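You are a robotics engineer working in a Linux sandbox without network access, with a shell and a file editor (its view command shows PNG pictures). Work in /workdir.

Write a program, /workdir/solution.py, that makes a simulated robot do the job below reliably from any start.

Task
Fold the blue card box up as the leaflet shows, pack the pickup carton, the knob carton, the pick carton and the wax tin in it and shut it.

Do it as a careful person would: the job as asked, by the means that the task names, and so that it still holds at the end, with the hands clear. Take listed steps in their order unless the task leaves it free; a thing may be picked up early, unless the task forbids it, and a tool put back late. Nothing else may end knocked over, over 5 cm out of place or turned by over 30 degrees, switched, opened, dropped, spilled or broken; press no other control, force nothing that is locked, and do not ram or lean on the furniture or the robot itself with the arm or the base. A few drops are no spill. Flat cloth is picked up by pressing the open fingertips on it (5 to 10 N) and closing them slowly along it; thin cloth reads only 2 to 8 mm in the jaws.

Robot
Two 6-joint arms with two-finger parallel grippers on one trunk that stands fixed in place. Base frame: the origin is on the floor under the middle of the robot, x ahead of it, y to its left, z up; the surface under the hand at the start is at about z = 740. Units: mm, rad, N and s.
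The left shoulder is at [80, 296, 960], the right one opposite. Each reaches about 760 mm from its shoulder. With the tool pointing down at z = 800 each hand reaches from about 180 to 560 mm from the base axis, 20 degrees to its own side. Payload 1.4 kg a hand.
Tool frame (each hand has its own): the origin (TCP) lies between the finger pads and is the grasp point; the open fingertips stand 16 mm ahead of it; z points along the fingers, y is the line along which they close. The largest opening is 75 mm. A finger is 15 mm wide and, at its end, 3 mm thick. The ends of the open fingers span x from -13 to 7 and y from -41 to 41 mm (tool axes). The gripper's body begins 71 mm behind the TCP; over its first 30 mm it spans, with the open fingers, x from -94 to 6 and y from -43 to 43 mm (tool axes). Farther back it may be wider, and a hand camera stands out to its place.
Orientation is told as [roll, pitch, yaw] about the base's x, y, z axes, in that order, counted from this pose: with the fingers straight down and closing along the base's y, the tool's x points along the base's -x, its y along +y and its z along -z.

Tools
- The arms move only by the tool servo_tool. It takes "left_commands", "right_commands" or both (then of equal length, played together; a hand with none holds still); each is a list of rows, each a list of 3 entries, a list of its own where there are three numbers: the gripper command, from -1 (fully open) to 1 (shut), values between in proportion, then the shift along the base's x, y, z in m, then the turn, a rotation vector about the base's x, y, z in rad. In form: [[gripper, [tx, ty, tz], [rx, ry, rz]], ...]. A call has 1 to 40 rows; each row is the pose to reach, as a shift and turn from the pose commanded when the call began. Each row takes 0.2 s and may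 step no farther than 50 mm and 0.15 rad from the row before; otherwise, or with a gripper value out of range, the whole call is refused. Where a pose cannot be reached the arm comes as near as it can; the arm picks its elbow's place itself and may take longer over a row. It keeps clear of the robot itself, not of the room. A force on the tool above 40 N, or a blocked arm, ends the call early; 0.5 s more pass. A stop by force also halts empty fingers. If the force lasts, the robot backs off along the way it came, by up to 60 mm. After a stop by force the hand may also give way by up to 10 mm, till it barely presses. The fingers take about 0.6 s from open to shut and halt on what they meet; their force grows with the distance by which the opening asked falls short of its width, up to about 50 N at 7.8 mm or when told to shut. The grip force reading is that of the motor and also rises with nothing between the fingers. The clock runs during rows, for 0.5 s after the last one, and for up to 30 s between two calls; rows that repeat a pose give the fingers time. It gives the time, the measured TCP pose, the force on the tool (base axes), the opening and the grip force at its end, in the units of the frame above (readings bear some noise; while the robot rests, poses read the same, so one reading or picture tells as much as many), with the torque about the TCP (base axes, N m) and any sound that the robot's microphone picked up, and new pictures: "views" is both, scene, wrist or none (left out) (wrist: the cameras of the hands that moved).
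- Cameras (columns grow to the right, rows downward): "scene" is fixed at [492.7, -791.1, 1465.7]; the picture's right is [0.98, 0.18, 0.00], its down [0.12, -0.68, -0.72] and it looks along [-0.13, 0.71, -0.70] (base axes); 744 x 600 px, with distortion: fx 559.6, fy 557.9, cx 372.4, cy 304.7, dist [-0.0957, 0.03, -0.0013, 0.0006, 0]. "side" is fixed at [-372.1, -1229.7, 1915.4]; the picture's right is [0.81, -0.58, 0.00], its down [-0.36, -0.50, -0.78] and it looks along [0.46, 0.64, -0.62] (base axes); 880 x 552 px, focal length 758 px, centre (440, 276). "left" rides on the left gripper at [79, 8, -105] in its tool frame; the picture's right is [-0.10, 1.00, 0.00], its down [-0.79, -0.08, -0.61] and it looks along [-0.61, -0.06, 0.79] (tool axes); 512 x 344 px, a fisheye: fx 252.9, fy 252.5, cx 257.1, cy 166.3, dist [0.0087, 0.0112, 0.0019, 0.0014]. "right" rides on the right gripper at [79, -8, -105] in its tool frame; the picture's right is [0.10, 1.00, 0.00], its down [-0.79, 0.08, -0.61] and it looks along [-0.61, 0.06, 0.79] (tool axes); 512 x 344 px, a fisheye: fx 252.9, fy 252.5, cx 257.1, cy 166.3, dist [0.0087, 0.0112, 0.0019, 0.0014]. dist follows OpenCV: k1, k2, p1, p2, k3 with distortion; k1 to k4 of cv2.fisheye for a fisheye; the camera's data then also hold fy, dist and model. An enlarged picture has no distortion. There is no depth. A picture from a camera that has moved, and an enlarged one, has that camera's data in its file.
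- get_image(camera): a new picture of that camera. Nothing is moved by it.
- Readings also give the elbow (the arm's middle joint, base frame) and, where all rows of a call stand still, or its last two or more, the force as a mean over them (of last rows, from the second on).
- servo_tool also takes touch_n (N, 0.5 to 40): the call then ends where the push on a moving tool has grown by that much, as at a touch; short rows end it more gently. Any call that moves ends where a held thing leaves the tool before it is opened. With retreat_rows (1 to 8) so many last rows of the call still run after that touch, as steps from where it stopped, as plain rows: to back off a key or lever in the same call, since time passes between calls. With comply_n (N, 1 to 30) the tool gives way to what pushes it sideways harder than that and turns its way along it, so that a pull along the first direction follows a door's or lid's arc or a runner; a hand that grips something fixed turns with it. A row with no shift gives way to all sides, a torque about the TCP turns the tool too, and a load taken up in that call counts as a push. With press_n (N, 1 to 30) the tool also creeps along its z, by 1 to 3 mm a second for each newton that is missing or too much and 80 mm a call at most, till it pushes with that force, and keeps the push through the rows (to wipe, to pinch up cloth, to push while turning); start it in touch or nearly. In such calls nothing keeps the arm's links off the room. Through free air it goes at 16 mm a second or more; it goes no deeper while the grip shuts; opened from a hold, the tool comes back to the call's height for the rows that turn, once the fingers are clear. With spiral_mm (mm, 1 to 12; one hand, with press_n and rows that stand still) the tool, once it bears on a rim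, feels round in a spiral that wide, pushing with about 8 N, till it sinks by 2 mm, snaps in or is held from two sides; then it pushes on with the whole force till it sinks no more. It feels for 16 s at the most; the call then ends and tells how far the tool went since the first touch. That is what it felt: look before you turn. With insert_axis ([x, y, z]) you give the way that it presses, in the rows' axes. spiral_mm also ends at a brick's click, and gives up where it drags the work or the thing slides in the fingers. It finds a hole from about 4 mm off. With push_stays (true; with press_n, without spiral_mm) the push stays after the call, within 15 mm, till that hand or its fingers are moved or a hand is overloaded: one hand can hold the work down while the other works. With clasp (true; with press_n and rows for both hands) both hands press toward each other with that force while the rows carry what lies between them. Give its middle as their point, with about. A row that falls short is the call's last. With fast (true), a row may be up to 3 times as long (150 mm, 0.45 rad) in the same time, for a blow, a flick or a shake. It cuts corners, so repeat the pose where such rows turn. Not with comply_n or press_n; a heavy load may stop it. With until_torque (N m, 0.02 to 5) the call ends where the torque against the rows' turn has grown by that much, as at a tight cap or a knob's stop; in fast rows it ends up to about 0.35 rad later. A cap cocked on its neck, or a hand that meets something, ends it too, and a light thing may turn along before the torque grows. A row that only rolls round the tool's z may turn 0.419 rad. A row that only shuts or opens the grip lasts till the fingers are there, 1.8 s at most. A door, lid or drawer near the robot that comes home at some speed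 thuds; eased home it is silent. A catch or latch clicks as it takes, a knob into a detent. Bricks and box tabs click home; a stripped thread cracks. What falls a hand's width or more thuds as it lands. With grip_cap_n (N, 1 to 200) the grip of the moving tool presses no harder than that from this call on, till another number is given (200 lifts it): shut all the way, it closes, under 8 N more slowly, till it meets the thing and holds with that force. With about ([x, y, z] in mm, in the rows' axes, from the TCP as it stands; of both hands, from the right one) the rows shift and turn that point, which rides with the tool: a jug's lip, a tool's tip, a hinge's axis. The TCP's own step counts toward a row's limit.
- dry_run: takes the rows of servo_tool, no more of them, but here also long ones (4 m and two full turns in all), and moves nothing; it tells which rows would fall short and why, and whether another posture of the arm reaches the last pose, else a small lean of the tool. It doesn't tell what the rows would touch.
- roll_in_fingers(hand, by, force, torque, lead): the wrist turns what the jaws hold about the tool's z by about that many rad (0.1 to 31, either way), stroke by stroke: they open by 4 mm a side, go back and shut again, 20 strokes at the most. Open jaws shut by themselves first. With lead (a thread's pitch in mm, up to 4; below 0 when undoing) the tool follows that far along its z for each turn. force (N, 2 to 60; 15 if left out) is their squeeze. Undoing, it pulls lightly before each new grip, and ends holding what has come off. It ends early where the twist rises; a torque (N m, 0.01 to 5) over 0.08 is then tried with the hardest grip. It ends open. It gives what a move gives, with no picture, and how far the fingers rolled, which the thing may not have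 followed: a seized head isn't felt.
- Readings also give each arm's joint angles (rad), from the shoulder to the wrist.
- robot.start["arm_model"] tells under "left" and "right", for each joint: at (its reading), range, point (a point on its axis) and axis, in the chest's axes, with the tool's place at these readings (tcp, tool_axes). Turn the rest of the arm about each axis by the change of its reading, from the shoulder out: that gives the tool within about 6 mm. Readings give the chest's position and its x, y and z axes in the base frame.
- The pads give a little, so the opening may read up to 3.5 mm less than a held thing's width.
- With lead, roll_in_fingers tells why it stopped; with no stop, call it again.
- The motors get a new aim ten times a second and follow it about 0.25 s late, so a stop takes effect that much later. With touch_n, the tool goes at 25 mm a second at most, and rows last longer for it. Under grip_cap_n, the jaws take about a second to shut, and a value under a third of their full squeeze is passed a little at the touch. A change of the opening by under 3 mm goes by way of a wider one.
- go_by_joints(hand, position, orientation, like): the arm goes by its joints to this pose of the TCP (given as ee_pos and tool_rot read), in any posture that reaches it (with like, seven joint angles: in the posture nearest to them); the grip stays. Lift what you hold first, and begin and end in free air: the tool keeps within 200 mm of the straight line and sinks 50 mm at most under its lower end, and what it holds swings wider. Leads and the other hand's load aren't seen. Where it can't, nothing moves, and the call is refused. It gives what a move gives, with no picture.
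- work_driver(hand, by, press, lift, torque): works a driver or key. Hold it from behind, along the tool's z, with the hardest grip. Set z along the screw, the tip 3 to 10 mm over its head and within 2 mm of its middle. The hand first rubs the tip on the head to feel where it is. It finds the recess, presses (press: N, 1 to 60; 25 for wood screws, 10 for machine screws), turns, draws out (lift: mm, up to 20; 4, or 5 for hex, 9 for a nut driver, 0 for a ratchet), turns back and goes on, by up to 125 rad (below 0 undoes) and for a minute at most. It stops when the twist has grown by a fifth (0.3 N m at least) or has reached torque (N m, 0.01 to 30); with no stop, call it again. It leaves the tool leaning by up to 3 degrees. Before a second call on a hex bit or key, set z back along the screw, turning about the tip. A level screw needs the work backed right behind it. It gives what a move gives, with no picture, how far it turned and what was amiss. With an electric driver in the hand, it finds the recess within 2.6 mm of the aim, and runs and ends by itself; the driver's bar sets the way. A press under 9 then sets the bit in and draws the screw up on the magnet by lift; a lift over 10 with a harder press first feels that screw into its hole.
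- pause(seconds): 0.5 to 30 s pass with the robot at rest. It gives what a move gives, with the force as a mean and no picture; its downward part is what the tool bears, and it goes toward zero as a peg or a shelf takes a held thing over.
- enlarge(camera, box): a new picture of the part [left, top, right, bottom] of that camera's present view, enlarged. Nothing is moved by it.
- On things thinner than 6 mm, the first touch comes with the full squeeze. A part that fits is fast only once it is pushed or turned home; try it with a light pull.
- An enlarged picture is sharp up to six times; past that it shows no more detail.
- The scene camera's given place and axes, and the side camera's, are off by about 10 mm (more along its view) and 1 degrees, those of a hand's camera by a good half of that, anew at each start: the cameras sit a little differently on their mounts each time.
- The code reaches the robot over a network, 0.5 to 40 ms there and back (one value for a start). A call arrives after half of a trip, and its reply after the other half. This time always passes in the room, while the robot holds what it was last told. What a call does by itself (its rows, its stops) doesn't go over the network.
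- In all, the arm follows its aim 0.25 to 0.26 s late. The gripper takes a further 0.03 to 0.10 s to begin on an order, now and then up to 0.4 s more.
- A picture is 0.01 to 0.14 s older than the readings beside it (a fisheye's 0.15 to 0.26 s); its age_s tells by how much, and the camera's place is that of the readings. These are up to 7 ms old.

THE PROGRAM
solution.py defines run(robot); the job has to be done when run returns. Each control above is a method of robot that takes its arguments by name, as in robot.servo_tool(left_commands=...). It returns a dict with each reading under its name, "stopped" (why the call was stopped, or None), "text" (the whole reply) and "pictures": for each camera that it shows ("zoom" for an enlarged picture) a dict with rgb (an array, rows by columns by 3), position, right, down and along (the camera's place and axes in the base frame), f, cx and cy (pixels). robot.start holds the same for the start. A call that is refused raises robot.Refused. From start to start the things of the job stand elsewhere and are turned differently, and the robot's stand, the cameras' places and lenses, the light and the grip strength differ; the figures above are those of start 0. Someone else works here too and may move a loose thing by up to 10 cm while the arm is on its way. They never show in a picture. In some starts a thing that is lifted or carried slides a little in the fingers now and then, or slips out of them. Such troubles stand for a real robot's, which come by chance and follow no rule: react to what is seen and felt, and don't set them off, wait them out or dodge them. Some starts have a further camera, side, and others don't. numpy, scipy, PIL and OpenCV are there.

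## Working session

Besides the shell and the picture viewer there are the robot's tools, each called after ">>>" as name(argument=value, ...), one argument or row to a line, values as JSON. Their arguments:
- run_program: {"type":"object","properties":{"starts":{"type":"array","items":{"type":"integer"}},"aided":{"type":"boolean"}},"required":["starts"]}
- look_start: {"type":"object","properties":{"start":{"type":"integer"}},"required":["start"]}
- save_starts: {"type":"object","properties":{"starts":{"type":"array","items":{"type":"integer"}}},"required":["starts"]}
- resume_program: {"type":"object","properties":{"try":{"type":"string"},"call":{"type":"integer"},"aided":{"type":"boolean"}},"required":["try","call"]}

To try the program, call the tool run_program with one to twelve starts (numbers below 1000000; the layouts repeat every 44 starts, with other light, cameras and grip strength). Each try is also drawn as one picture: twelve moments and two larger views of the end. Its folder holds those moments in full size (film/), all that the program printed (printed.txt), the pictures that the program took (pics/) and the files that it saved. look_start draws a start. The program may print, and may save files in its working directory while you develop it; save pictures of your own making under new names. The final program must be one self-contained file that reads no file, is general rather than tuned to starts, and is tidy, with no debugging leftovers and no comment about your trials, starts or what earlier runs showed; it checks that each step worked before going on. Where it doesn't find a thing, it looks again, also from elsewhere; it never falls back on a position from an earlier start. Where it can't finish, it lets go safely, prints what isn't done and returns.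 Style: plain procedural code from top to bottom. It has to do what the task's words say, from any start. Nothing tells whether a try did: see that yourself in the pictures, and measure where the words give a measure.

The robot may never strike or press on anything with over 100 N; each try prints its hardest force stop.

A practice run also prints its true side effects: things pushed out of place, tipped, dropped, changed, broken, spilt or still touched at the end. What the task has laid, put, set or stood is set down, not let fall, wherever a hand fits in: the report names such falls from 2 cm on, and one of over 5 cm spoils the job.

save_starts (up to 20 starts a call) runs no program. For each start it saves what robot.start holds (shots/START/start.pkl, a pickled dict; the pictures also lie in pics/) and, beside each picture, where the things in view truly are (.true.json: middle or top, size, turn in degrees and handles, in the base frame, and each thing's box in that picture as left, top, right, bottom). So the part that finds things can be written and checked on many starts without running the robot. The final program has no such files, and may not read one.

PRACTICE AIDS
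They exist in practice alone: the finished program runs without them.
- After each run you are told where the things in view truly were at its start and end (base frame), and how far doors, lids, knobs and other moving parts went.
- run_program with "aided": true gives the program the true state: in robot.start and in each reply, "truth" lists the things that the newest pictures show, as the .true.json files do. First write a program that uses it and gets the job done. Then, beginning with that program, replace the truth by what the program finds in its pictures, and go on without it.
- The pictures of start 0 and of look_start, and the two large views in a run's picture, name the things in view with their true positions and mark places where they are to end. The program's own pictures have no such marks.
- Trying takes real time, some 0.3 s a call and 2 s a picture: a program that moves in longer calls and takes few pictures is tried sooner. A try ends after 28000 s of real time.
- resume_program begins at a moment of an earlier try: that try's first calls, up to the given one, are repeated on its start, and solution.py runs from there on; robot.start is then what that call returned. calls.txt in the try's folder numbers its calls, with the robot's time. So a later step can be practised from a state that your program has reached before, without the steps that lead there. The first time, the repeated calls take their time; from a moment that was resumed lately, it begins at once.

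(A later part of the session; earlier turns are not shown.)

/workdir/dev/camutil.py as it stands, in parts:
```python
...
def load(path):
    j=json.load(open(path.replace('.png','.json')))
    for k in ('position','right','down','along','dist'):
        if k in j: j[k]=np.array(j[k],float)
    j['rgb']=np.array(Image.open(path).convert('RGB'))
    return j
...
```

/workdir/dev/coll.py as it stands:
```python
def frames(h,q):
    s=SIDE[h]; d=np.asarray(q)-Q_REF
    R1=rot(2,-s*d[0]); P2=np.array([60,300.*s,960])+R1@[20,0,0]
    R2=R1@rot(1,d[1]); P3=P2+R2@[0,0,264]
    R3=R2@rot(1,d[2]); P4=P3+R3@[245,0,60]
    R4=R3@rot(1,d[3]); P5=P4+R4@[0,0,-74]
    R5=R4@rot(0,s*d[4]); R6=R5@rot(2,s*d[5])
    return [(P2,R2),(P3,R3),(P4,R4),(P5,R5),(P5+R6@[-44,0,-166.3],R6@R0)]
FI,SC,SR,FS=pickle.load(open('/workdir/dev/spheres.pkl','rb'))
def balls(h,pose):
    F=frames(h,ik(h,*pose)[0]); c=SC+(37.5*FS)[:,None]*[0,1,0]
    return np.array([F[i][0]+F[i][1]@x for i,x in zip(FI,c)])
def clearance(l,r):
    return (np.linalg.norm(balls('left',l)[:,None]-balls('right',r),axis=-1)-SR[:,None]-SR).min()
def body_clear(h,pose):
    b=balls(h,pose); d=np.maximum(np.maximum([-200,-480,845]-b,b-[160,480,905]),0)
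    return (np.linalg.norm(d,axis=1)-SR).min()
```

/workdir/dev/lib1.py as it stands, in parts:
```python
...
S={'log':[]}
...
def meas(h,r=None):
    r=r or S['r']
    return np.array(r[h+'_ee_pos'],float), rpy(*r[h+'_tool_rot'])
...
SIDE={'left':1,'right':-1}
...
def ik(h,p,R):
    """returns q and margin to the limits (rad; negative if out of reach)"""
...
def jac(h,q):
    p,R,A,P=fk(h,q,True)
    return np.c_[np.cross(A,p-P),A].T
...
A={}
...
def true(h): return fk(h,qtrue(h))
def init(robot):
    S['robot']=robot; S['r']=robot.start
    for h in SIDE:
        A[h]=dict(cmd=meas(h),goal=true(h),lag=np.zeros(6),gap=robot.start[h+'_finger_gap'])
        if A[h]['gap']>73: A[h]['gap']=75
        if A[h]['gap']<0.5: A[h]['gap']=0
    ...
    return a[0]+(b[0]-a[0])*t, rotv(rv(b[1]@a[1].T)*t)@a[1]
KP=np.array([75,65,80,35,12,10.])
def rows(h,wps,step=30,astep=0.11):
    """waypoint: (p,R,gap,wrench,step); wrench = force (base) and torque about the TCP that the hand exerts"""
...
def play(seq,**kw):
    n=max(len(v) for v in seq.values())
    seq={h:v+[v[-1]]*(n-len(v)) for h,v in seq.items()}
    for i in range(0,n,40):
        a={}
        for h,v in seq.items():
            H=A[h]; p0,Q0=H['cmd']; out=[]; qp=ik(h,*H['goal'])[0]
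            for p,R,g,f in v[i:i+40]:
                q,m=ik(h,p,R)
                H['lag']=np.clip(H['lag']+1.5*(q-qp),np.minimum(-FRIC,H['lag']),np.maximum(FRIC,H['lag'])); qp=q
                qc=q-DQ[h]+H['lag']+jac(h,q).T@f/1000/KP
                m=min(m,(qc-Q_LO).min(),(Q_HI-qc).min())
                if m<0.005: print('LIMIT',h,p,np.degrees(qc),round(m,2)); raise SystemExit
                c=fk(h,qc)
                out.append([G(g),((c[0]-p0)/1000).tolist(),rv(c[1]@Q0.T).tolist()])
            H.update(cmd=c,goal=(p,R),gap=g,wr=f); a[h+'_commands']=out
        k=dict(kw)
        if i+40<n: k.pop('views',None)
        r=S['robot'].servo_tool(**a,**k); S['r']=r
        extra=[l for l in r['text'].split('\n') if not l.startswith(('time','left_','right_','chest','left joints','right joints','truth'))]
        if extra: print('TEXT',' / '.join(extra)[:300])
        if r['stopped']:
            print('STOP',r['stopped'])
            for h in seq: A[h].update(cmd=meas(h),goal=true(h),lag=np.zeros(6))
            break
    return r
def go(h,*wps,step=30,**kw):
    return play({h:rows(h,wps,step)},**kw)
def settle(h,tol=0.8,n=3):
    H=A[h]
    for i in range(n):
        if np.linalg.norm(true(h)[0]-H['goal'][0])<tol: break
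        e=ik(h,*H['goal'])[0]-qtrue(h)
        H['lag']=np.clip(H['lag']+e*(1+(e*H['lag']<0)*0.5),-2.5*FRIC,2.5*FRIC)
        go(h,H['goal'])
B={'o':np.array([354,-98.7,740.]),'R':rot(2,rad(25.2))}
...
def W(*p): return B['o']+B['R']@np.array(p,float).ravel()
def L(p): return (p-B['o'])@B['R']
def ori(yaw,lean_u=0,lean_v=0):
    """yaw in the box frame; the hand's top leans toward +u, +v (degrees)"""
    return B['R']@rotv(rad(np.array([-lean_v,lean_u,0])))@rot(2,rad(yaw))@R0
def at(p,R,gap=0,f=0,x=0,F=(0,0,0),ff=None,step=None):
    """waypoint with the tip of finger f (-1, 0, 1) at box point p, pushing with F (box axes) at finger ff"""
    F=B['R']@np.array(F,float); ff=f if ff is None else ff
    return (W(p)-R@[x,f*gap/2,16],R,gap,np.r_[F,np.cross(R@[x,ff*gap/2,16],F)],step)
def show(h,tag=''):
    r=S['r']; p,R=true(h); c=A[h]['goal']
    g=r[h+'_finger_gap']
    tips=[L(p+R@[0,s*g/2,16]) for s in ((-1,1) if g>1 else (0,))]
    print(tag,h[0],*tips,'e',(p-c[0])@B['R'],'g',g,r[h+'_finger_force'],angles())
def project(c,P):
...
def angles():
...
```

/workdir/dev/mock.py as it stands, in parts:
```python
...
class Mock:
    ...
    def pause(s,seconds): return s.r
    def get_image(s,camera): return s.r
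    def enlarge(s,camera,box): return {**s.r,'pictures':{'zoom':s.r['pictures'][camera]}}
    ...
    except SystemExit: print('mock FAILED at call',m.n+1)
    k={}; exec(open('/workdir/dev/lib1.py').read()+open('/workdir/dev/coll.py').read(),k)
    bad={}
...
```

View /tmp/m.png

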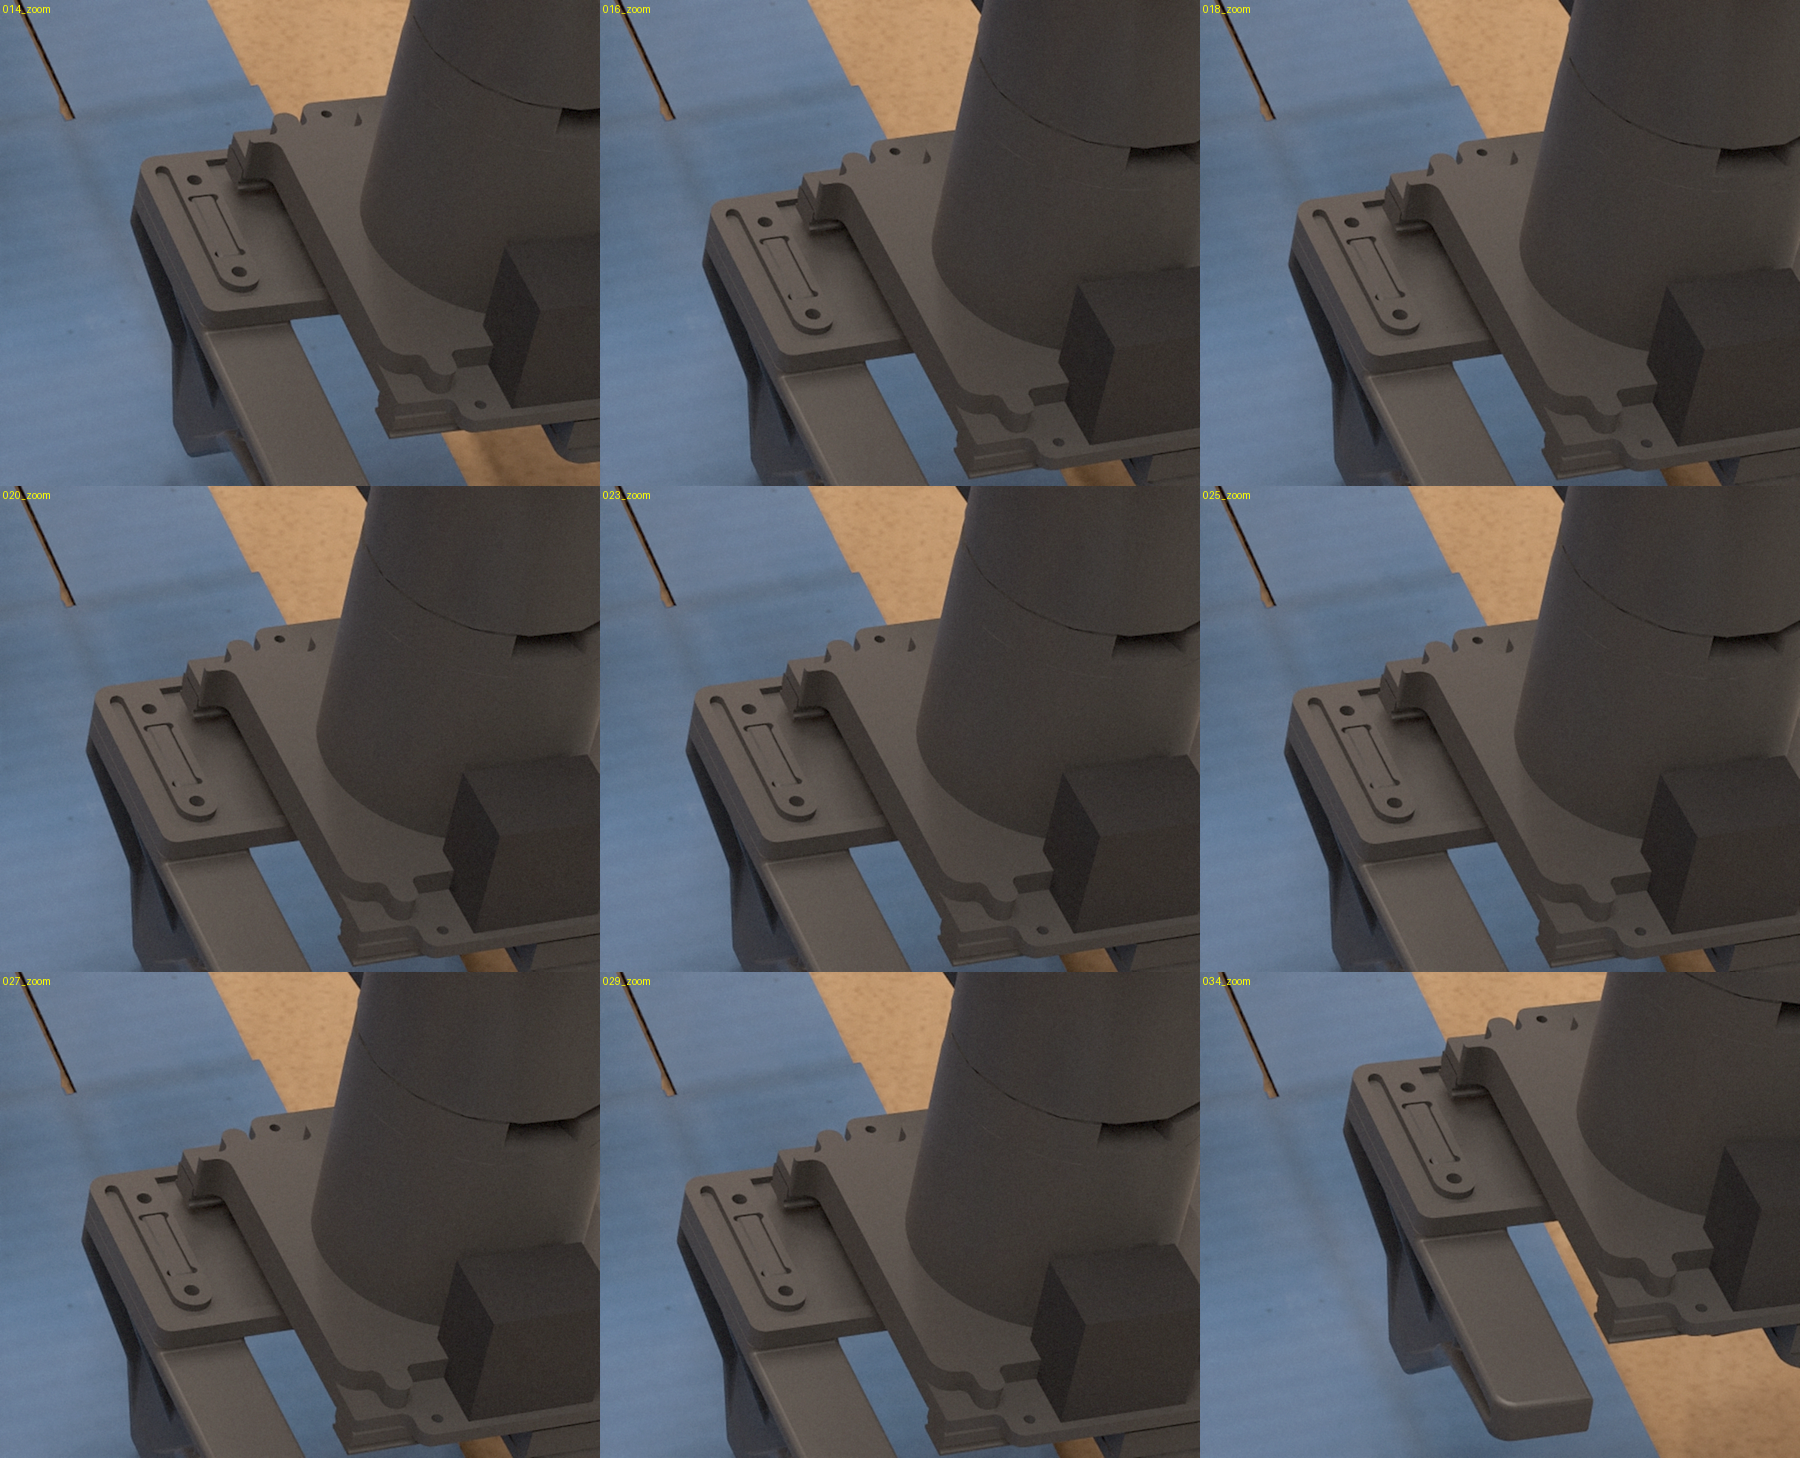

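```bash
cd /workdir; cat >> dev/lib1.py <<'EOF'
def zh(h,f=0,half=45,cam=None,P=None):
    """enlarge the hand camera around a fingertip"""
    cam=cam or h
    c=dict(S['robot'].start['pictures'][cam]) if cam in S['robot'].start.get('pictures',{}) else S['robot'].get_image(camera=cam)['pictures'][cam]
    s=SIDE[cam]; p,R=true(cam)
    c.update(position=p+R@[79,8*s,-105],right=R@[-0.1*s,1,0],down=R@[-.79,-.08*s,-.61],along=R@[-.61,-.06*s,.79])
    if P is None:
        p,R=true(h); P=p+R@[0,f*S['r'][h+'_finger_gap']/2,16]
    q=project(c,P); s=half*c['f']/np.linalg.norm(P-c['position'])
    r=S['robot'].enlarge(camera=cam,box=[int(max(0,q[0]-s*1.49)),int(max(0,q[1]-s)),int(min(512,q[0]+s*1.49)),int(min(344,q[1]+s))])
    if 'truth' in r: S['r']['truth']=r['truth']
    return r
EOF
python3 - <<'EOF'
s=open('/workdir/dev/lib1.py').read()
s=s.replace("'g',g,r[h+'_finger_force'],angles())","'g',g,r[h+'_finger_force'],'F',np.round(-np.array(r[h+'_wrist_force'])@B['R']),angles())")
open('/workdir/dev/lib1.py','w').write(s)
EOF
cat > dev/e5.py <<'EOF'
def run(robot):
    init(robot); h='right'; Z=W(130,0,15)
    go(h,at((100,-150,130),ori(-45,-10)))
    RL=ori(-90,-10,30); hp=(60,62)
    go('left',at((0,150,150),ori(-60,0,10),0),at((*hp,25),RL,0),at((*hp,8),RL,0)); settle('left')
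    go('left',at((*hp,3),RL,0,F=(0,0,-18)),step=3); show('left','hold')
    R=ori(-90,6); g=72; v=-50
    go(h,at((163,v,30),R,g,1),at((163,v,6),R,g,1)); settle(h); zh(h,1,30); show(h,'above')
    go(h,at((161,v,0),R,g,1,F=(0,0,-1)),step=3); show(h,'down')
    go(h,at((155,v,0.5),R,g,1,F=(-5,0,-1)),step=3); zh(h,1,30); show(h,'push')
    go(h,at((155,v,0.5),R,g,1,F=(-8,0,0)),step=3); show(h,'push')
    for fz in (4,8,12,16,20,24):
        go(h,at((155,v,0.5),R,g,1,F=(-8,0,fz)),step=1.5); zh(h,1,30); show(h,fz)
    go(h,at((170,v,30),R,g,1),step=4); show(h,'off'); show('left')
EOF
cat dev/lib1.py dev/e5.py > solution.py; python3 dev/mock.py
```

```text
mock ok 20 calls 24 s
tight (call: arms, body) {}
```

>>> run_program(
  starts=[0],
  aided=true,
)

```text
start 0: the program ran to its end; ended at 25 s after 28 calls; force stops 0; side effects: order box is still touched; picture: runs/014_start0/film.png
truly, at the start (base frame, mm): blue card box middle [354.0, -99.0, 741.0], turned -155.0 degrees; pickup carton middle [388.0, 181.0, 753.0], turned -76.0 degrees; blue card box inside top [355.0, -100.0, 743.0], turned -155.0 degrees; knob carton middle [244.0, 146.0, 752.0], turned -35.0 degrees; pick carton middle [293.0, 256.0, 749.0], turned 123.0 degrees; wax tin middle [518.0, 220.0, 749.0], turned 92.0 degrees; blue card box right front ear middle [192.0, -56.0, 741.0], turned to -0.0 degrees (shut 90.0, open 0.0); blue card box right side middle [238.0, -153.0, 741.0], turned to -0.0 degrees (shut 90.0, open 0.0); blue card box front wall middle [308.0, -1.0, 741.0], turned to -0.0 degrees (shut 90.0, open 0.0); blue card box wall top middle [295.0, 26.0, 741.0], turned to 0.0 degrees (shut 90.0, open 0.0); new roller middle [338.0, 360.0, 758.0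], turned -70.0 degrees; blue card box inner wall middle [283.0, 53.0, 741.0], turned to 0.0 degrees (shut 90.0, open 0.0); blue card box right back ear middle [284.0, -250.0, 741.0], turned to 0.0 degrees (shut 90.0, open 0.0); blue card box back wall middle [400.0, -196.0, 741.0], turned to -0.0 degrees (shut 90.0, open 0.0); crank middle [353.0, 485.0, 805.0], turned -90.0 degrees; blue card box left front ear middle [424.0, 53.0, 741.0], turned to -0.0 degrees (shut 90.0, open 0.0)
truly, at the end (base frame, mm): blue card box middle [355.0, -99.0, 741.0], turned -155.0 degrees; pickup carton middle [388.0, 181.0, 753.0], turned -76.0 degrees; blue card box inside top [355.0, -101.0, 743.0], turned -155.0 degrees; knob carton middle [244.0, 146.0, 752.0], turned -35.0 degrees; pick carton middle [293.0, 256.0, 749.0], turned 123.0 degrees; wax tin middle [518.0, 220.0, 749.0], turned 92.0 degrees; blue card box front wall middle [309.0, -1.0, 741.0], turned to 0.0 degrees (shut 90.0, open 0.0); blue card box left side middle [471.0, -45.0, 742.0], turned to 1.3 degrees (shut 90.0, open 0.0); blue card box left back ear middle [516.0, -142.0, 742.0], turned to -0.0 degrees (shut 90.0, open 0.0); blue card box left front ear middle [425.0, 53.0, 742.0], turned to 0.0 degrees (shut 90.0, open 0.0); blue card box wall top middle [296.0, 26.0, 742.0], turned to -0.0 degrees (shut 90.0, open 0.0); blue card box inner wall middle [284.0, 53.0, 742.0], turned to -0.0 degrees (shut 90.0, open 0.0); blue card box back wall middle [401.0, -197.0, 742.0], turned to 0.0 degrees (shut 90.0, open 0.0); blue card box left lid wing middle [552.0, -244.0, 741.0], turned to 0.0 degrees (shut 90.0, open 0.0); blue card box right front ear middle [193.0, -56.0, 742.0], turned to 0.0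 degrees (shut 90.0, open 0.0); blue card box right side middle [239.0, -153.0, 742.0], turned to -0.0 degrees (shut 90.0, open 0.0)
truly, parts that move: blue card box right front ear turns from 90 (shut) to 0 (open) degrees: -0 at the start, -0 to -0 on the way, 0 at the end; blue card box right side turns from 90 (shut) to 0 (open) degrees: -0 at the start, -0 to -0 on the way, -0 at the end; blue card box front wall turns from 90 (shut) to 0 (open) degrees: -0 at the start, -0 to -0 on the way, 0 at the end; blue card box wall top turns from 90 (shut) to 0 (open) degrees: 0 at the start, 0 to 0 on the way, -0 at the end; blue card box inner wall turns from 90 (shut) to 0 (open) degrees: 0 at the start, 0 to 0 on the way, -0 at the end; blue card box right back ear turns from 90 (shut) to 0 (open) degrees: 0 at the start, 0 to 0 on the way, 0 at the end; blue card box back wall turns from 90 (shut) to 0 (open) degrees: -0 at the start, -0 to -0 on the way, 0 at the end; blue card box left front ear turns from 90 (shut) to 0 (open) degrees: -0 at the start, -0 to -0 on the way, 0 at the end
hold l [57.4 65.5  0.9] e [-2.5  3.4 -2. ] g 0.0 35.3 F [  2.  -5. -29.] | 
above r [ 92.8 -50.3  11.4] [164.3 -50.3   4.1] e [ 1.3 -0.3 -2. ] g 71.8 0.1 F [-5.  0.  0.] | 
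down r [ 89.6 -50.5   6.2] [160.9 -50.4  -1.1] e [-0.  -0.5 -1.2] g 71.7 0.0 F [-3.  1. -3.] | 
push r [ 85.6 -51.4   5.1] [157.3 -50.3  -1.3] e [ 2.  -0.9 -2.3] g 72.0 1.5 F [-10.   0.  -2.] | 
push r [ 83.4 -52.2   5.2] [155.1 -50.2  -1.7] e [-0.1 -1.2 -2.5] g 72.0 1.1 F [-4.  0. -2.] | 
4 r [ 80.6 -50.7   6.9] [152.2 -48.5  -0.4] e [-2.8  0.3 -1. ] g 72.0 1.0 F [-4. -0.  2.] | 
8 r [ 74.  -49.4  17.7] [145.2 -47.3   8.6] e [-9.2  1.4  8.9] g 71.8 0.0 F [-3.  0.  2.] | S+1
12 r [ 79.  -48.   33.2] [150.4 -45.3  26.3] e [-4.6  3.  25.5] g 71.8 0.1 F [1. 0. 2.] | S+1
16 r [ 88.4 -45.2  49.1] [160.  -42.3  45.4] e [ 4.2  5.6 43. ] g 71.8 0.0 F [-9.  1.  2.] | S+1
20 r [ 95.7 -42.4  62.4] [167.4 -39.3  61.2] e [11.   8.3 57.6] g 71.8 0.0 F [-1.  0.  3.] | S+1
24 r [104.  -42.5  78.7] [175.6 -39.2  80.7] e [18.5  8.1 75.4] g 71.8 0.0 F [ 1. -1.  2.] | S+1
off r [ 98.3 -48.8  38.7] [169.8 -48.4  31.4] e [-0.2  1.2  1.3] g 71.8 0.0 F [ 7. -0. -0.] | S+1
 l [57.3 64.9  0.5] e [-2.7  2.9 -2.5] g 0.0 34.9 F [  2.  -6. -28.] | S+1
```

```bash
cd /workdir; python3 dev/mont.py last '*zoom' 4 450 0.6
```

```text
/workdir/runs/014_start0 8
```

View /tmp/m.png

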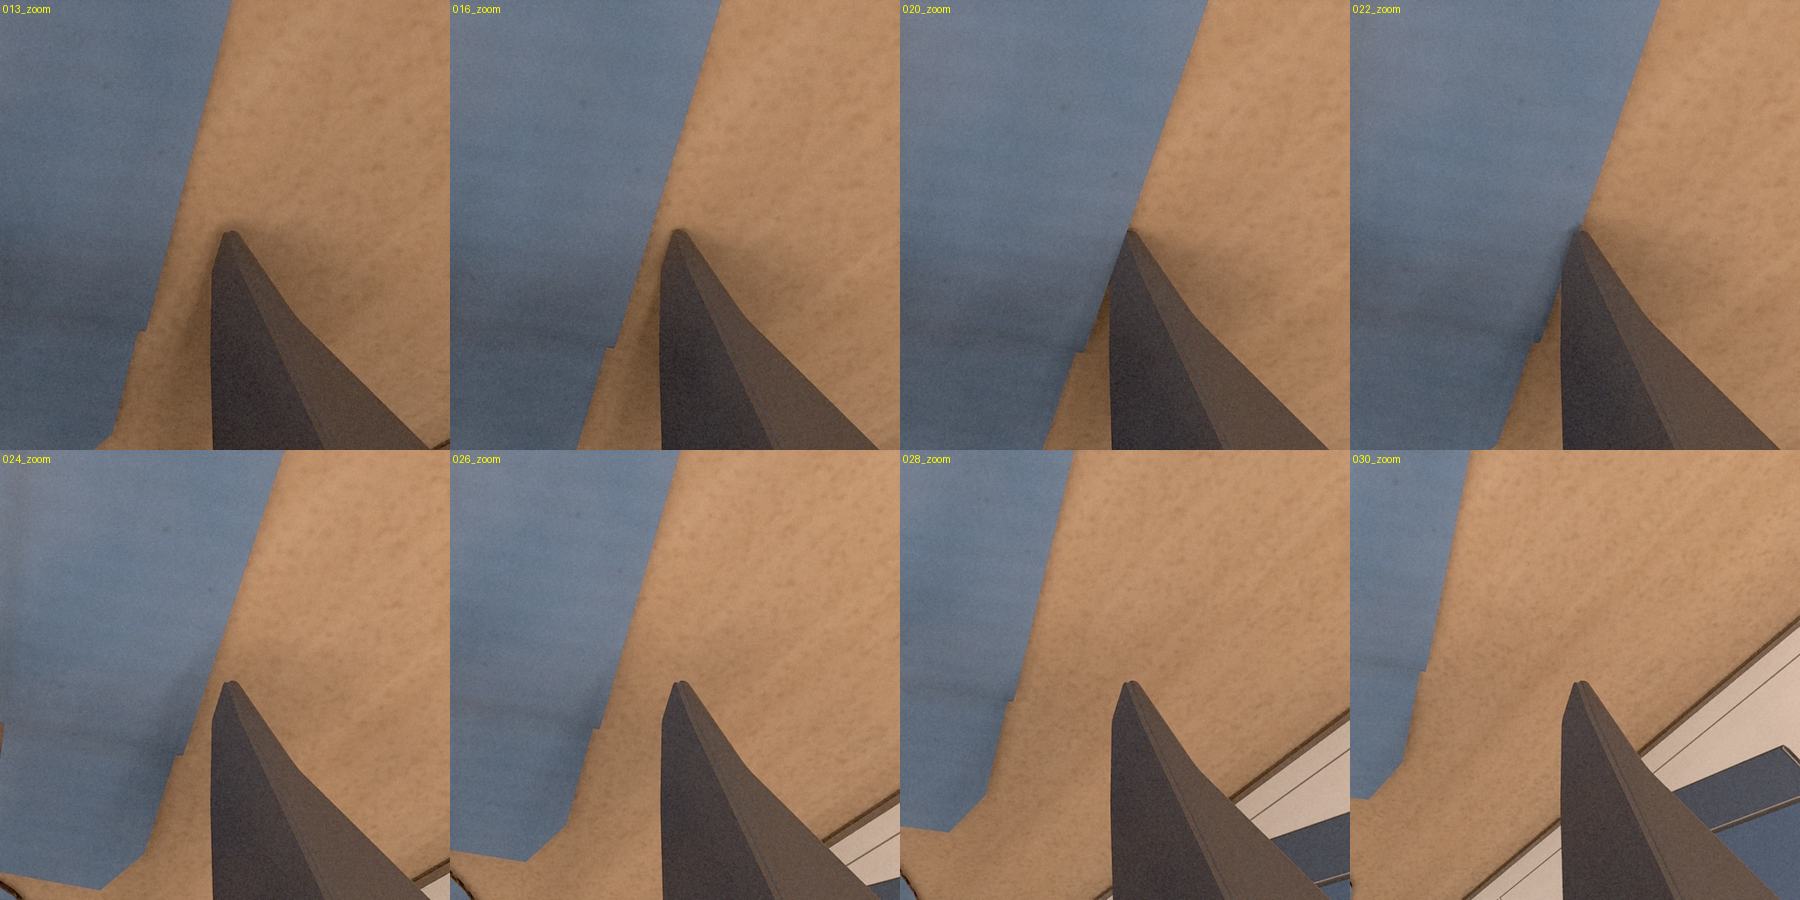

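```bash
cd /workdir; cat >> dev/lib1.py <<'EOF'
def go2(left,right,step=30,**kw):
    a,b=rows('left',left,step),rows('right',right,step)
    return play({'left':a,'right':b},**kw)
EOF
sed -i 's/abs(t\[.now.\])>0.6: o.append(f"{AB\[n\[14:\]\]}{t\[.now.\]:.0f}")/abs(t["now"])>0.25: o.append(f"{AB[n[14:]]}{t['"'"'now'"'"']:.1f}")/' dev/lib1.py; grep -n "AB\[n" dev/lib1.py
cat > dev/e5.py <<'EOF'
def run(robot):
    init(robot); h='right'; v=10
    go(h,at((100,-150,130),ori(-45,-10)))
    RL=ori(-90,-25,20); hp=(10,v)
    go('left',at((0,150,150),ori(-60,0,10),0),at((*hp,25),RL,0),at((*hp,8),RL,0)); settle('left')
    hold=lambda q:at((*hp,3),RL,0,F=(q,0,-18))
    go('left',hold(0),step=3); show('left','hold')
    R=ori(-90,5); g=72
    go(h,at((163,v-30,60),R,g,1),at((163,v,20),R,g,1),at((163,v,6),R,g,1)); settle(h)
    go(h,at((159,v,0),R,g,1,F=(0,0,-1)),step=3)
    go2([hold(12)],[at((153,v,0),R,g,1,F=(-18,0,-2))],step=3); zh(h,1,30); show(h,'push')
    for fz in (0,2,4,6,8,10,12,14):
        go(h,at((153,v,0),R,g,1,F=(-18,0,fz)),step=1.5); zh(h,1,30); show(h,fz)
        if L(true(h)[0])[2]>30: break
    show('left')
    p=L(true(h)[0]+true(h)[1]@[0,g/2,16])
    go2([hold(0)],[at(p+[20,0,0],R,g,1)],step=4); show(h,'off')
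    S['r']=robot.pause(seconds=10); show(h,'10s')
EOF
cat dev/lib1.py dev/e5.py > solution.py; python3 dev/mock.py
```

```text
163:        elif 'now' in t and 'blue' in n and abs(t["now"])>0.25: o.append(f"{AB[n[14:]]}{t['now']:.1f}")
mock ok 20 calls 24 s
tight (call: arms, body) {12: (-4, 65), 15: (2, 75), 16: (-5, 75), 17: (-9, 75), 18: (-3, 75), 19: (0, 75), 20: (-6, 56)}
```

```bash
cd /workdir; sed -i 's/RL=ori(-90,-25,20); hp=(10,v)/RL=ori(-90,-25,25); hp=(-25,v+5)/' dev/e5.py; cat dev/lib1.py dev/e5.py > solution.py; python3 dev/mock.py
```

```text
mock ok 20 calls 24 s
tight (call: arms, body) {6: (99, 7), 7: (89, 7), 8: (95, 7), 9: (93, 7), 10: (94, 7), 11: (87, 7), 15: (3, 33), 16: (1, 33), 17: (2, 33), 18: (5, 33), 19: (3, 33), 20: (48, 7)}
```

```bash
cd /workdir; sed -i 's/RL=ori(-90,-25,25); hp=(-25,v+5)/RL=ori(-90,-22,30); hp=(-30,v+12)/' dev/e5.py; cat dev/lib1.py dev/e5.py > solution.py; python3 dev/mock.py
```

```text
mock ok 20 calls 24 s
tight (call: arms, body) {6: (99, -1), 7: (90, -1), 8: (99, -1), 9: (94, -1), 10: (96, -1), 11: (89, -1), 12: (63, 7), 20: (34, -1)}
```

>>> run_program(
  starts=[0],
  aided=true,
)

```text
start 0: the program crashed; ended at 18 s after 14 calls; force stops 1, the hardest at 40 N; side effects: order box is still touched; picture: runs/015_start0/film.png
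truly, at the start (base frame, mm): blue card box middle [354.0, -99.0, 741.0], turned -155.0 degrees; pickup carton middle [388.0, 181.0, 753.0], turned -76.0 degrees; blue card box inside top [355.0, -100.0, 743.0], turned -155.0 degrees; knob carton middle [244.0, 146.0, 752.0], turned -35.0 degrees; pick carton middle [293.0, 256.0, 749.0], turned 123.0 degrees; wax tin middle [518.0, 220.0, 749.0], turned 92.0 degrees; blue card box right front ear middle [192.0, -56.0, 741.0], turned to -0.0 degrees (shut 90.0, open 0.0); blue card box right side middle [238.0, -153.0, 741.0], turned to -0.0 degrees (shut 90.0, open 0.0); blue card box front wall middle [308.0, -1.0, 741.0], turned to -0.0 degrees (shut 90.0, open 0.0); blue card box wall top middle [295.0, 26.0, 741.0], turned to 0.0 degrees (shut 90.0, open 0.0); new roller middle [338.0, 360.0, 758.0], turned -70.0 degrees; blue card box inner wall middle [283.0, 53.0, 741.0], turned to 0.0 degrees (shut 90.0, open 0.0); blue card box right back ear middle [284.0, -250.0, 741.0], turned to 0.0 degrees (shut 90.0, open 0.0); blue card box back wall middle [400.0, -196.0, 741.0], turned to -0.0 degrees (shut 90.0, open 0.0); crank middle [353.0, 485.0, 805.0], turned -90.0 degrees; blue card box left front ear middle [424.0, 53.0, 741.0], turned to -0.0 degrees (shut 90.0, open 0.0)
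truly, at the end (base frame, mm): blue card box middle [360.0, -100.0, 741.0], turned -155.0 degrees; pickup carton middle [388.0, 181.0, 753.0], turned -76.0 degrees; blue card box inside top [361.0, -102.0, 743.0], turned -155.0 degrees; knob carton middle [244.0, 146.0, 752.0], turned -35.0 degrees; pick carton middle [293.0, 256.0, 749.0], turned 123.0 degrees; wax tin middle [518.0, 220.0, 749.0], turned 92.0 degrees; blue card box left side middle [476.0, -45.0, 742.0], turned to 0.3 degrees (shut 90.0, open 0.0); blue card box front wall middle [314.0, -2.0, 742.0], turned to 0.1 degrees (shut 90.0, open 0.0); blue card box left front ear middle [430.0, 52.0, 742.0], turned to 0.0 degrees (shut 90.0, open 0.0); blue card box right side middle [244.0, -155.0, 742.0], turned to 0.1 degrees (shut 90.0, open 0.0); blue card box wall top middle [301.0, 25.0, 742.0], turned to 0.0 degrees (shut 90.0, open 0.0); blue card box left back ear middle [522.0, -143.0, 742.0], turned to 0.2 degrees (shut 90.0, open 0.0); blue card box right front ear middle [199.0, -58.0, 742.0], turned to 0.1 degrees (shut 90.0, open 0.0); blue card box inner wall middle [289.0, 51.0, 742.0], turned to 0.0 degrees (shut 90.0, open 0.0); blue card box back wall middle [407.0, -198.0, 742.0], turned to 0.0 degrees (shut 90.0, open 0.0); blue card box right back ear middle [290.0, -252.0, 742.0], turned to 0.2 degrees (shut 90.0, open 0.0)
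truly, parts that move: blue card box right front ear turns from 90 (shut) to 0 (open) degrees: -0 at the start, -0 to 0.1 on the way, 0.1 at the end; blue card box right side turns from 90 (shut) to 0 (open) degrees: -0 at the start, -0 to 0.1 on the way, 0.1 at the end; blue card box front wall turns from 90 (shut) to 0 (open) degrees: -0 at the start, -0 to 0.1 on the way, 0.1 at the end; blue card box wall top turns from 90 (shut) to 0 (open) degrees: 0 at the start, 0 to 0 on the way, 0 at the end; blue card box inner wall turns from 90 (shut) to 0 (open) degrees: 0 at the start, 0 to 0 on the way, 0 at the end; blue card box right back ear turns from 90 (shut) to 0 (open) degrees: 0 at the start, 0 to 0.2 on the way, 0.2 at the end; blue card box back wall turns from 90 (shut) to 0 (open) degrees: -0 at the start, -0 to -0 on the way, 0 at the end; blue card box left front ear turns from 90 (shut) to 0 (open) degrees: -0 at the start, -0 to -0 on the way, 0 at the end
hold l [-31.1  25.    2.2] e [-1.3  2.9 -0.8] g 0.0 34.9 F [  2.  -6. -28.] | 
TEXT stops so far: 1, the hardest at 40 N / stopped in row 4 (left hand): the force on the tool passed its limit at 40 N (the readings are from after the stop); the commanded pose is now the measured one
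STOP stopped in row 4 (left hand): the force on the tool passed its limit at 40 N (the readings are from after the stop); the commanded pose is now the measured one
push r [88.4 10.9  4.7] [159.9  12.   -0.2] e [0. 0. 0.] g 71.7 0.0 F [ 4. -0. -0.] | box[ 5. -4.  1.] -0 t0 S+0.3
Traceback (most recent call last):
  File "solution.py", line 192, in run
    go(h,at((153,v,0),R,g,1,F=(-18,0,fz)),step=1.5); zh(h,1,30); show(h,fz)
    ~~^^^^^^^^^^^^^^^^^^^^^^^^^^^^^^^^^^^^^^^^^^^^^
  File "solution.py", line 105, in go
    return play({h:rows(h,wps,step)},**kw)
  File "solution.py", line 96, in play
    r=S['robot'].servo_tool(**a,**k); S['r']=r
Refused: row 1 steps farther than a row can; nothing moved
```

```bash
cd /workdir; python3 dev/mont.py last '*zoom' 5 360 0.6
```

```text
/workdir/runs/015_start0 1
```

View /tmp/m.png

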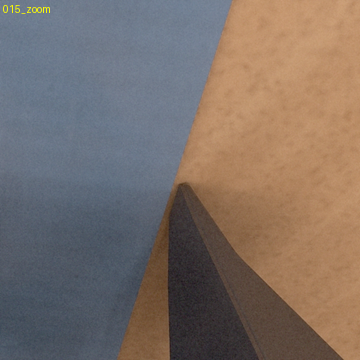

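```bash
cd /workdir; python3 - <<'EOF'
s=open('/workdir/dev/lib1.py').read()
s=s.replace("        extra=[l for","""        for h in SIDE: S['log'].append((h,ik(h,*A[h]['cmd'])[0],ik(h,*meas(h))[0],r[h+'_wrist_force'],r[h+'_ft_torque'],A[h].get('wr',np.zeros(6)),h in seq,r['time']))
        pickle.dump(S['log'],open('log.pkl','wb'))
        extra=[l for""")
open('/workdir/dev/lib1.py','w').write(s)
EOF
cat > dev/e6.py <<'EOF'
def run(robot):
    init(robot)
    go('right',at((0,-250,130),ori(-45,0)))
    for h,P,R in (('left',(-30,22),ori(-90,-22,25)),('left',(60,60),ori(-60,0,10)),('right',(0,-100),ori(0,0,0)),('right',(90,-30),ori(-90,0,0))):
        if h=='right' and P[0]==0: go('left',at((0,250,130),ori(-45,0)))
        go(h,at((*P,100),R,0),at((*P,25),R,0),at((*P,8),R,0))
        for F in ((0,0,-4),(0,0,-8),(0,0,-12),(0,0,-16),(5,0,-16),(0,5,-16),(-5,0,-16),(0,-5,-16),(0,0,-16),(0,0,-10),(0,0,-5),(0,0,0)):
            go(h,at((*P,3),R,0,F=F),step=3)
            if h=='left' and P[0]<0: show(h,F)
        go(h,at((*P,100),R,0))
EOF
cat dev/lib1.py dev/e6.py > solution.py; python3 dev/mock.py
```

```text
mock ok 58 calls 64 s
tight (call: arms, body) {6: (99, 9), 8: (99, 5), 9: (99, 0), 10: (99, 7), 11: (99, 9)}
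```

>>> run_program(
  starts=[0],
  aided=true,
)

```text
start 0: the program ran to its end; ended at 67 s after 58 calls; force stops 0; side effects: none; picture: runs/016_start0/film.png
truly, at the start (base frame, mm): blue card box middle [354.0, -99.0, 741.0], turned -155.0 degrees; pickup carton middle [388.0, 181.0, 753.0], turned -76.0 degrees; blue card box inside top [355.0, -100.0, 743.0], turned -155.0 degrees; knob carton middle [244.0, 146.0, 752.0], turned -35.0 degrees; pick carton middle [293.0, 256.0, 749.0], turned 123.0 degrees; wax tin middle [518.0, 220.0, 749.0], turned 92.0 degrees; blue card box right front ear middle [192.0, -56.0, 741.0], turned to -0.0 degrees (shut 90.0, open 0.0); blue card box right side middle [238.0, -153.0, 741.0], turned to -0.0 degrees (shut 90.0, open 0.0); blue card box front wall middle [308.0, -1.0, 741.0], turned to -0.0 degrees (shut 90.0, open 0.0); blue card box wall top middle [295.0, 26.0, 741.0], turned to 0.0 degrees (shut 90.0, open 0.0); new roller middle [338.0, 360.0, 758.0], turned -70.0 degrees; blue card box inner wall middle [283.0, 53.0, 741.0], turned to 0.0 degrees (shut 90.0, open 0.0); blue card box right back ear middle [284.0, -250.0, 741.0], turned to 0.0 degrees (shut 90.0, open 0.0); blue card box back wall middle [400.0, -196.0, 741.0], turned to -0.0 degrees (shut 90.0, open 0.0); crank middle [353.0, 485.0, 805.0], turned -90.0 degrees; blue card box left front ear middle [424.0, 53.0, 741.0], turned to -0.0 degrees (shut 90.0, open 0.0)
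truly, at the end (base frame, mm): blue card box middle [354.0, -99.0, 741.0], turned -155.0 degrees; pickup carton middle [388.0, 181.0, 753.0], turned -76.0 degrees; blue card box inside top [355.0, -100.0, 743.0], turned -155.0 degrees; knob carton middle [244.0, 146.0, 752.0], turned -35.0 degrees; pick carton middle [293.0, 256.0, 749.0], turned 123.0 degrees; wax tin middle [518.0, 220.0, 749.0], turned 92.0 degrees; blue card box left side middle [470.0, -44.0, 742.0], turned to 0.1 degrees (shut 90.0, open 0.0); blue card box left back ear middle [516.0, -141.0, 742.0], turned to 0.1 degrees (shut 90.0, open 0.0); blue card box back wall middle [400.0, -197.0, 742.0], turned to 0.1 degrees (shut 90.0, open 0.0); blue card box inner wall middle [283.0, 53.0, 742.0], turned to -0.0 degrees (shut 90.0, open 0.0); blue card box left front ear middle [424.0, 53.0, 742.0], turned to 0.0 degrees (shut 90.0, open 0.0); blue card box wall top middle [295.0, 26.0, 742.0], turned to -0.0 degrees (shut 90.0, open 0.0); blue card box front wall middle [308.0, -1.0, 742.0], turned to 0.0 degrees (shut 90.0, open 0.0); blue card box left lid wing middle [552.0, -243.0, 742.0], turned to 0.0 degrees (shut 90.0, open 0.0); blue card box lid middle [444.0, -290.0, 742.0], turned to -0.1 degrees (shut 90.0, open 0.0); blue card box right front ear middle [193.0, -56.0, 742.0], turned to 0.0 degrees (shut 90.0, open 0.0)
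truly, parts that move: blue card box right front ear turns from 90 (shut) to 0 (open) degrees: -0 at the start, -0 to -0 on the way, 0 at the end; blue card box right side turns from 90 (shut) to 0 (open) degrees: -0 at the start, -0 to -0 on the way, 0 at the end; blue card box front wall turns from 90 (shut) to 0 (open) degrees: -0 at the start, -0 to -0 on the way, 0 at the end; blue card box wall top turns from 90 (shut) to 0 (open) degrees: 0 at the start, 0 to 0 on the way, -0 at the end; blue card box inner wall turns from 90 (shut) to 0 (open) degrees: 0 at the start, 0 to 0 on the way, -0 at the end; blue card box right back ear turns from 90 (shut) to 0 (open) degrees: 0 at the start, 0 to 0.1 on the way, 0.1 at the end; blue card box back wall turns from 90 (shut) to 0 (open) degrees: -0 at the start, -0 to 0.1 on the way, 0.1 at the end; blue card box left front ear turns from 90 (shut) to 0 (open) degrees: -0 at the start, -0 to -0 on the way, 0 at the end
(0, 0, -4) l [-31.4  23.9   4.9] e [-1.4  1.9  1.9] g 0.0 38.7 F [ 0. -5. -9.] | 
(0, 0, -8) l [-30.8  24.6   3.8] e [-0.9  2.5  0.8] g 0.0 38.4 F [  1.  -0. -12.] | 
(0, 0, -12) l [-30.9  25.    2.8] e [-1.1  3.  -0.2] g 0.0 38.9 F [  1.  -3. -18.] | 
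(0, 0, -16) l [-31.2  25.8   2.1] e [-1.5  3.7 -1. ] g 0.0 38.5 F [  2.  -8. -24.] | 
(5, 0, -16) l [-29.2  26.1   1.9] e [ 0.4  4.  -1.3] g 0.0 38.3 F [  7.  -7. -24.] | 
(0, 5, -16) l [-30.8  27.    0.9] e [-1.2  4.9 -2.3] g 0.0 39.1 F [  3.  -3. -26.] | 
(-5, 0, -16) l [-35.   24.9   1.8] e [-5.4  2.9 -1.4] g 0.0 38.3 F [ -1.  -7. -23.] | 
(0, -5, -16) l [-30.9  24.8   2.8] e [-1.4  2.7 -0.4] g 0.0 38.2 F [  2.  -3. -20.] | 
(0, 0, -16) l [-30.9  25.4   1.9] e [-1.5  3.3 -1.3] g 0.0 38.8 F [  3.  -4. -23.] | 
(0, 0, -10) l [-30.4  24.9   3.3] e [-0.9  2.8  0.1] g 0.0 38.4 F [  4.  -5. -15.] | 
(0, 0, -5) l [-30.1  24.1   4.5] e [-0.6  2.   1.3] g 0.0 38.5 F [  2.  -2. -10.] | 
(0, 0, 0) l [-29.3  23.7   5.7] e [0.2 1.6 2.5] g 0.0 38.6 F [ 1.  1. -4.] |
```

```bash
cd /workdir; cat > /tmp/a.py <<'EOF'
exec(open('/workdir/dev/lib1.py').read())
import glob
D=pickle.load(open(sorted(glob.glob('/workdir/runs/*'))[-1]+'/log.pkl','rb'))
np.set_printoptions(precision=2,suppress=True,linewidth=170)
for hh in SIDE:
    X=[];Y=[]
    for h,qc,q,F,T,wr,mv,t in D:
        if h!=hh or not mv: continue
        tau=-jac(h,q).T@np.r_[F,np.array(T)*1000]/1000
        X.append(qc-q);Y.append(tau)
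    X=np.array(X);Y=np.array(Y)
    for j in range(6):
        k,b=np.polyfit(X[:,j],Y[:,j],1); print(hh,j,round(k,1),round(b,2),'res',round(np.std(Y[:,j]-k*X[:,j]-b),2),'range',np.round(np.degrees([X[:,j].min(),X[:,j].max()]),1))
    for x,y in list(zip(X,Y))[:15]: print(np.degrees(x),y)
EOF
python3 /tmp/a.py
```

```text
left 0 78.0 -0.0 res 0.24 range [-2.1  1.3]
left 1 74.2 0.29 res 0.66 range [-1.   7.8]
left 2 70.9 0.14 res 0.91 range [-1.   4.4]
left 3 6.6 0.05 res 0.53 range [-2.8  3.9]
left 4 11.1 0.03 res 0.17 range [-10.7   4.9]
left 5 10.8 -0.0 res 0.07 range [-1.3  2.6]
[ 0.18  0.86  0.41 -0.55  0.47 -0.27] [ 0.04  0.88  0.31 -0.08 -0.12  0.03]
[ 0.11  2.64  1.05 -0.61 -0.85  0.15] [ 0.25  2.8   0.16 -0.72 -0.57  0.12]
[ 0.1   4.15  1.47  0.3  -2.26  0.57] [-0.49  5.01  2.82  0.58 -0.49  0.13]
[-0.12  5.52  2.13  0.94 -4.04  0.96] [-0.13  7.22  3.37  0.38 -1.03  0.26]
[-0.41  7.    2.54  1.84 -5.92  1.34] [-0.55  8.71  2.91 -0.26 -1.43  0.29]
[-2.08  6.83  2.76  1.67 -2.26  0.3 ] [-2.65  8.86  3.22 -0.11 -0.6   0.14]
[-0.84  7.76  3.84  3.9  -5.77  1.49] [-1.42 10.66  5.24  0.85 -1.21  0.39]
[  0.61   6.8    2.52   2.13 -10.7    2.65] [ 0.83  8.4   2.8  -0.23 -1.96  0.5 ]
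[-0.48  5.71  1.66 -0.5  -7.56  1.74] [-0.79  8.2   3.87  0.48 -1.26  0.27]
[-0.75  6.53  3.15  1.33 -6.91  1.57] [-1.25  9.26  4.25  0.43 -1.15  0.38]
[-0.68  4.4   1.97  0.75 -5.05  1.25] [-1.17  5.65  1.86 -0.19 -0.76  0.07]
[-0.68  2.48  1.3  -0.04 -3.68  0.74] [-0.76  4.18  1.87  0.19 -0.52  0.15]
[-0.52  0.7   0.44 -0.72 -2.01  0.27] [-0.31  1.76  1.31  0.47 -0.13  0.05]
[-0.04 -0.77 -0.95  0.65 -0.8   0.24] [ 0.34 -2.25 -2.11 -0.77  0.1  -0.02]
[-0.18  0.64  1.02 -0.65 -0.48  0.15] [-0.43  1.03  0.61  0.04  0.12  0.  ]
right 0 66.4 -0.07 res 0.3 range [-1.1  1.7]
right 1 79.4 -0.49 res 0.89 range [-0.6  7. ]
right 2 86.7 -0.27 res 1.05 range [-1.4  3.7]
right 3 11.0 -0.23 res 0.85 range [-4.3  1. ]
right 4 10.2 0.01 res 0.12 range [-4.1  7.4]
right 5 11.0 0.03 res 0.1 range [-1.3  1.3]
[-0.08  1.01 -1.43  1.01 -0.34 -0.13] [-0.41 -1.42 -3.29 -2.51  0.11  0.02]
[ 0.18  0.77 -0.03  0.28  0.15 -0.2 ] [-0.06  1.05  0.73  0.03  0.04 -0.03]
[ 0.23  1.68  0.49 -0.74  0.07 -0.2 ] [-0.09  1.44 -0.14 -0.94 -0.06  0.01]
[ 0.15  2.81  0.91 -0.95 -0.02 -0.11] [-0.03  3.46  2.17  0.05  0.09 -0.06]
[ 0.07  3.89  1.38 -1.27 -0.12 -0.19] [ 0.27  4.93  2.61 -0.34 -0.14  0.06]
[ 0.13  4.9   1.93 -1.68 -0.12 -0.13] [ 0.26  5.37  1.61 -1.42 -0.07 -0.03]
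[ 0.18  3.67  1.1  -4.34 -0.56 -0.14] [ 0.15  3.69  0.15 -1.83 -0.15 -0.06]
[ 1.27  4.57  2.85 -2.28 -4.1   1.04] [ 1.38  6.13  3.42 -0.32 -0.64  0.1 ]
[ 0.19  5.43  3.6  -0.29  0.25 -0.14] [-0.18  8.05  5.5   0.48  0.03 -0.05]
[-0.91  4.49  2.36 -2.54  3.76 -1.32] [-1.26  5.65  2.82 -0.57  0.62 -0.2 ]
[ 0.14  4.6   2.48 -2.27 -0.16 -0.23] [ 0.35  7.11  4.96  0.5  -0.15  0.09]
[ 0.07  2.88  1.86 -1.92 -0.14 -0.19] [ 0.09  3.85  1.06 -1.12 -0.09 -0.03]
[ 0.15  1.42  1.45 -1.74  0.09 -0.11] [-0.25  2.12  0.62 -0.53  0.05 -0.03]
[ 0.    0.25  0.65 -1.01  0.02 -0.26] [ 0.32  1.89  2.63  1.28 -0.09  0.09]
[ 0.11 -0.57 -1.09  0.71  0.08 -0.04] [-0.31 -1.15 -1.09 -0.21  0.15 -0.05]
```

```bash
cd /workdir; sed -i 's/KP=np.array(\[75,65,80,35,12,10.\])/KP=np.array([80,80,80,40,10,10.])/; s/A\[h\].update(cmd=meas(h),goal=true(h),lag=np.zeros(6))/A[h].update(cmd=meas(h),goal=true(h),lag=np.zeros(6),wr=np.zeros(6))/' dev/lib1.py
sed -i 's/hold=lambda q:at((\*hp,3),RL,0,F=(q,0,-18))/hold=lambda q:at((*hp,4),RL,0,F=(q,0,-17))/; s/hold(12)/hold(10)/' dev/e5.py;  cat dev/lib1.py dev/e5.py > solution.py; python3 dev/mock.py
```

```text
mock ok 20 calls 24 s
tight (call: arms, body) {6: (99, 5), 7: (85, 5), 8: (92, 5), 9: (88, 5), 10: (90, 5), 11: (83, 5), 20: (55, 5)}
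```

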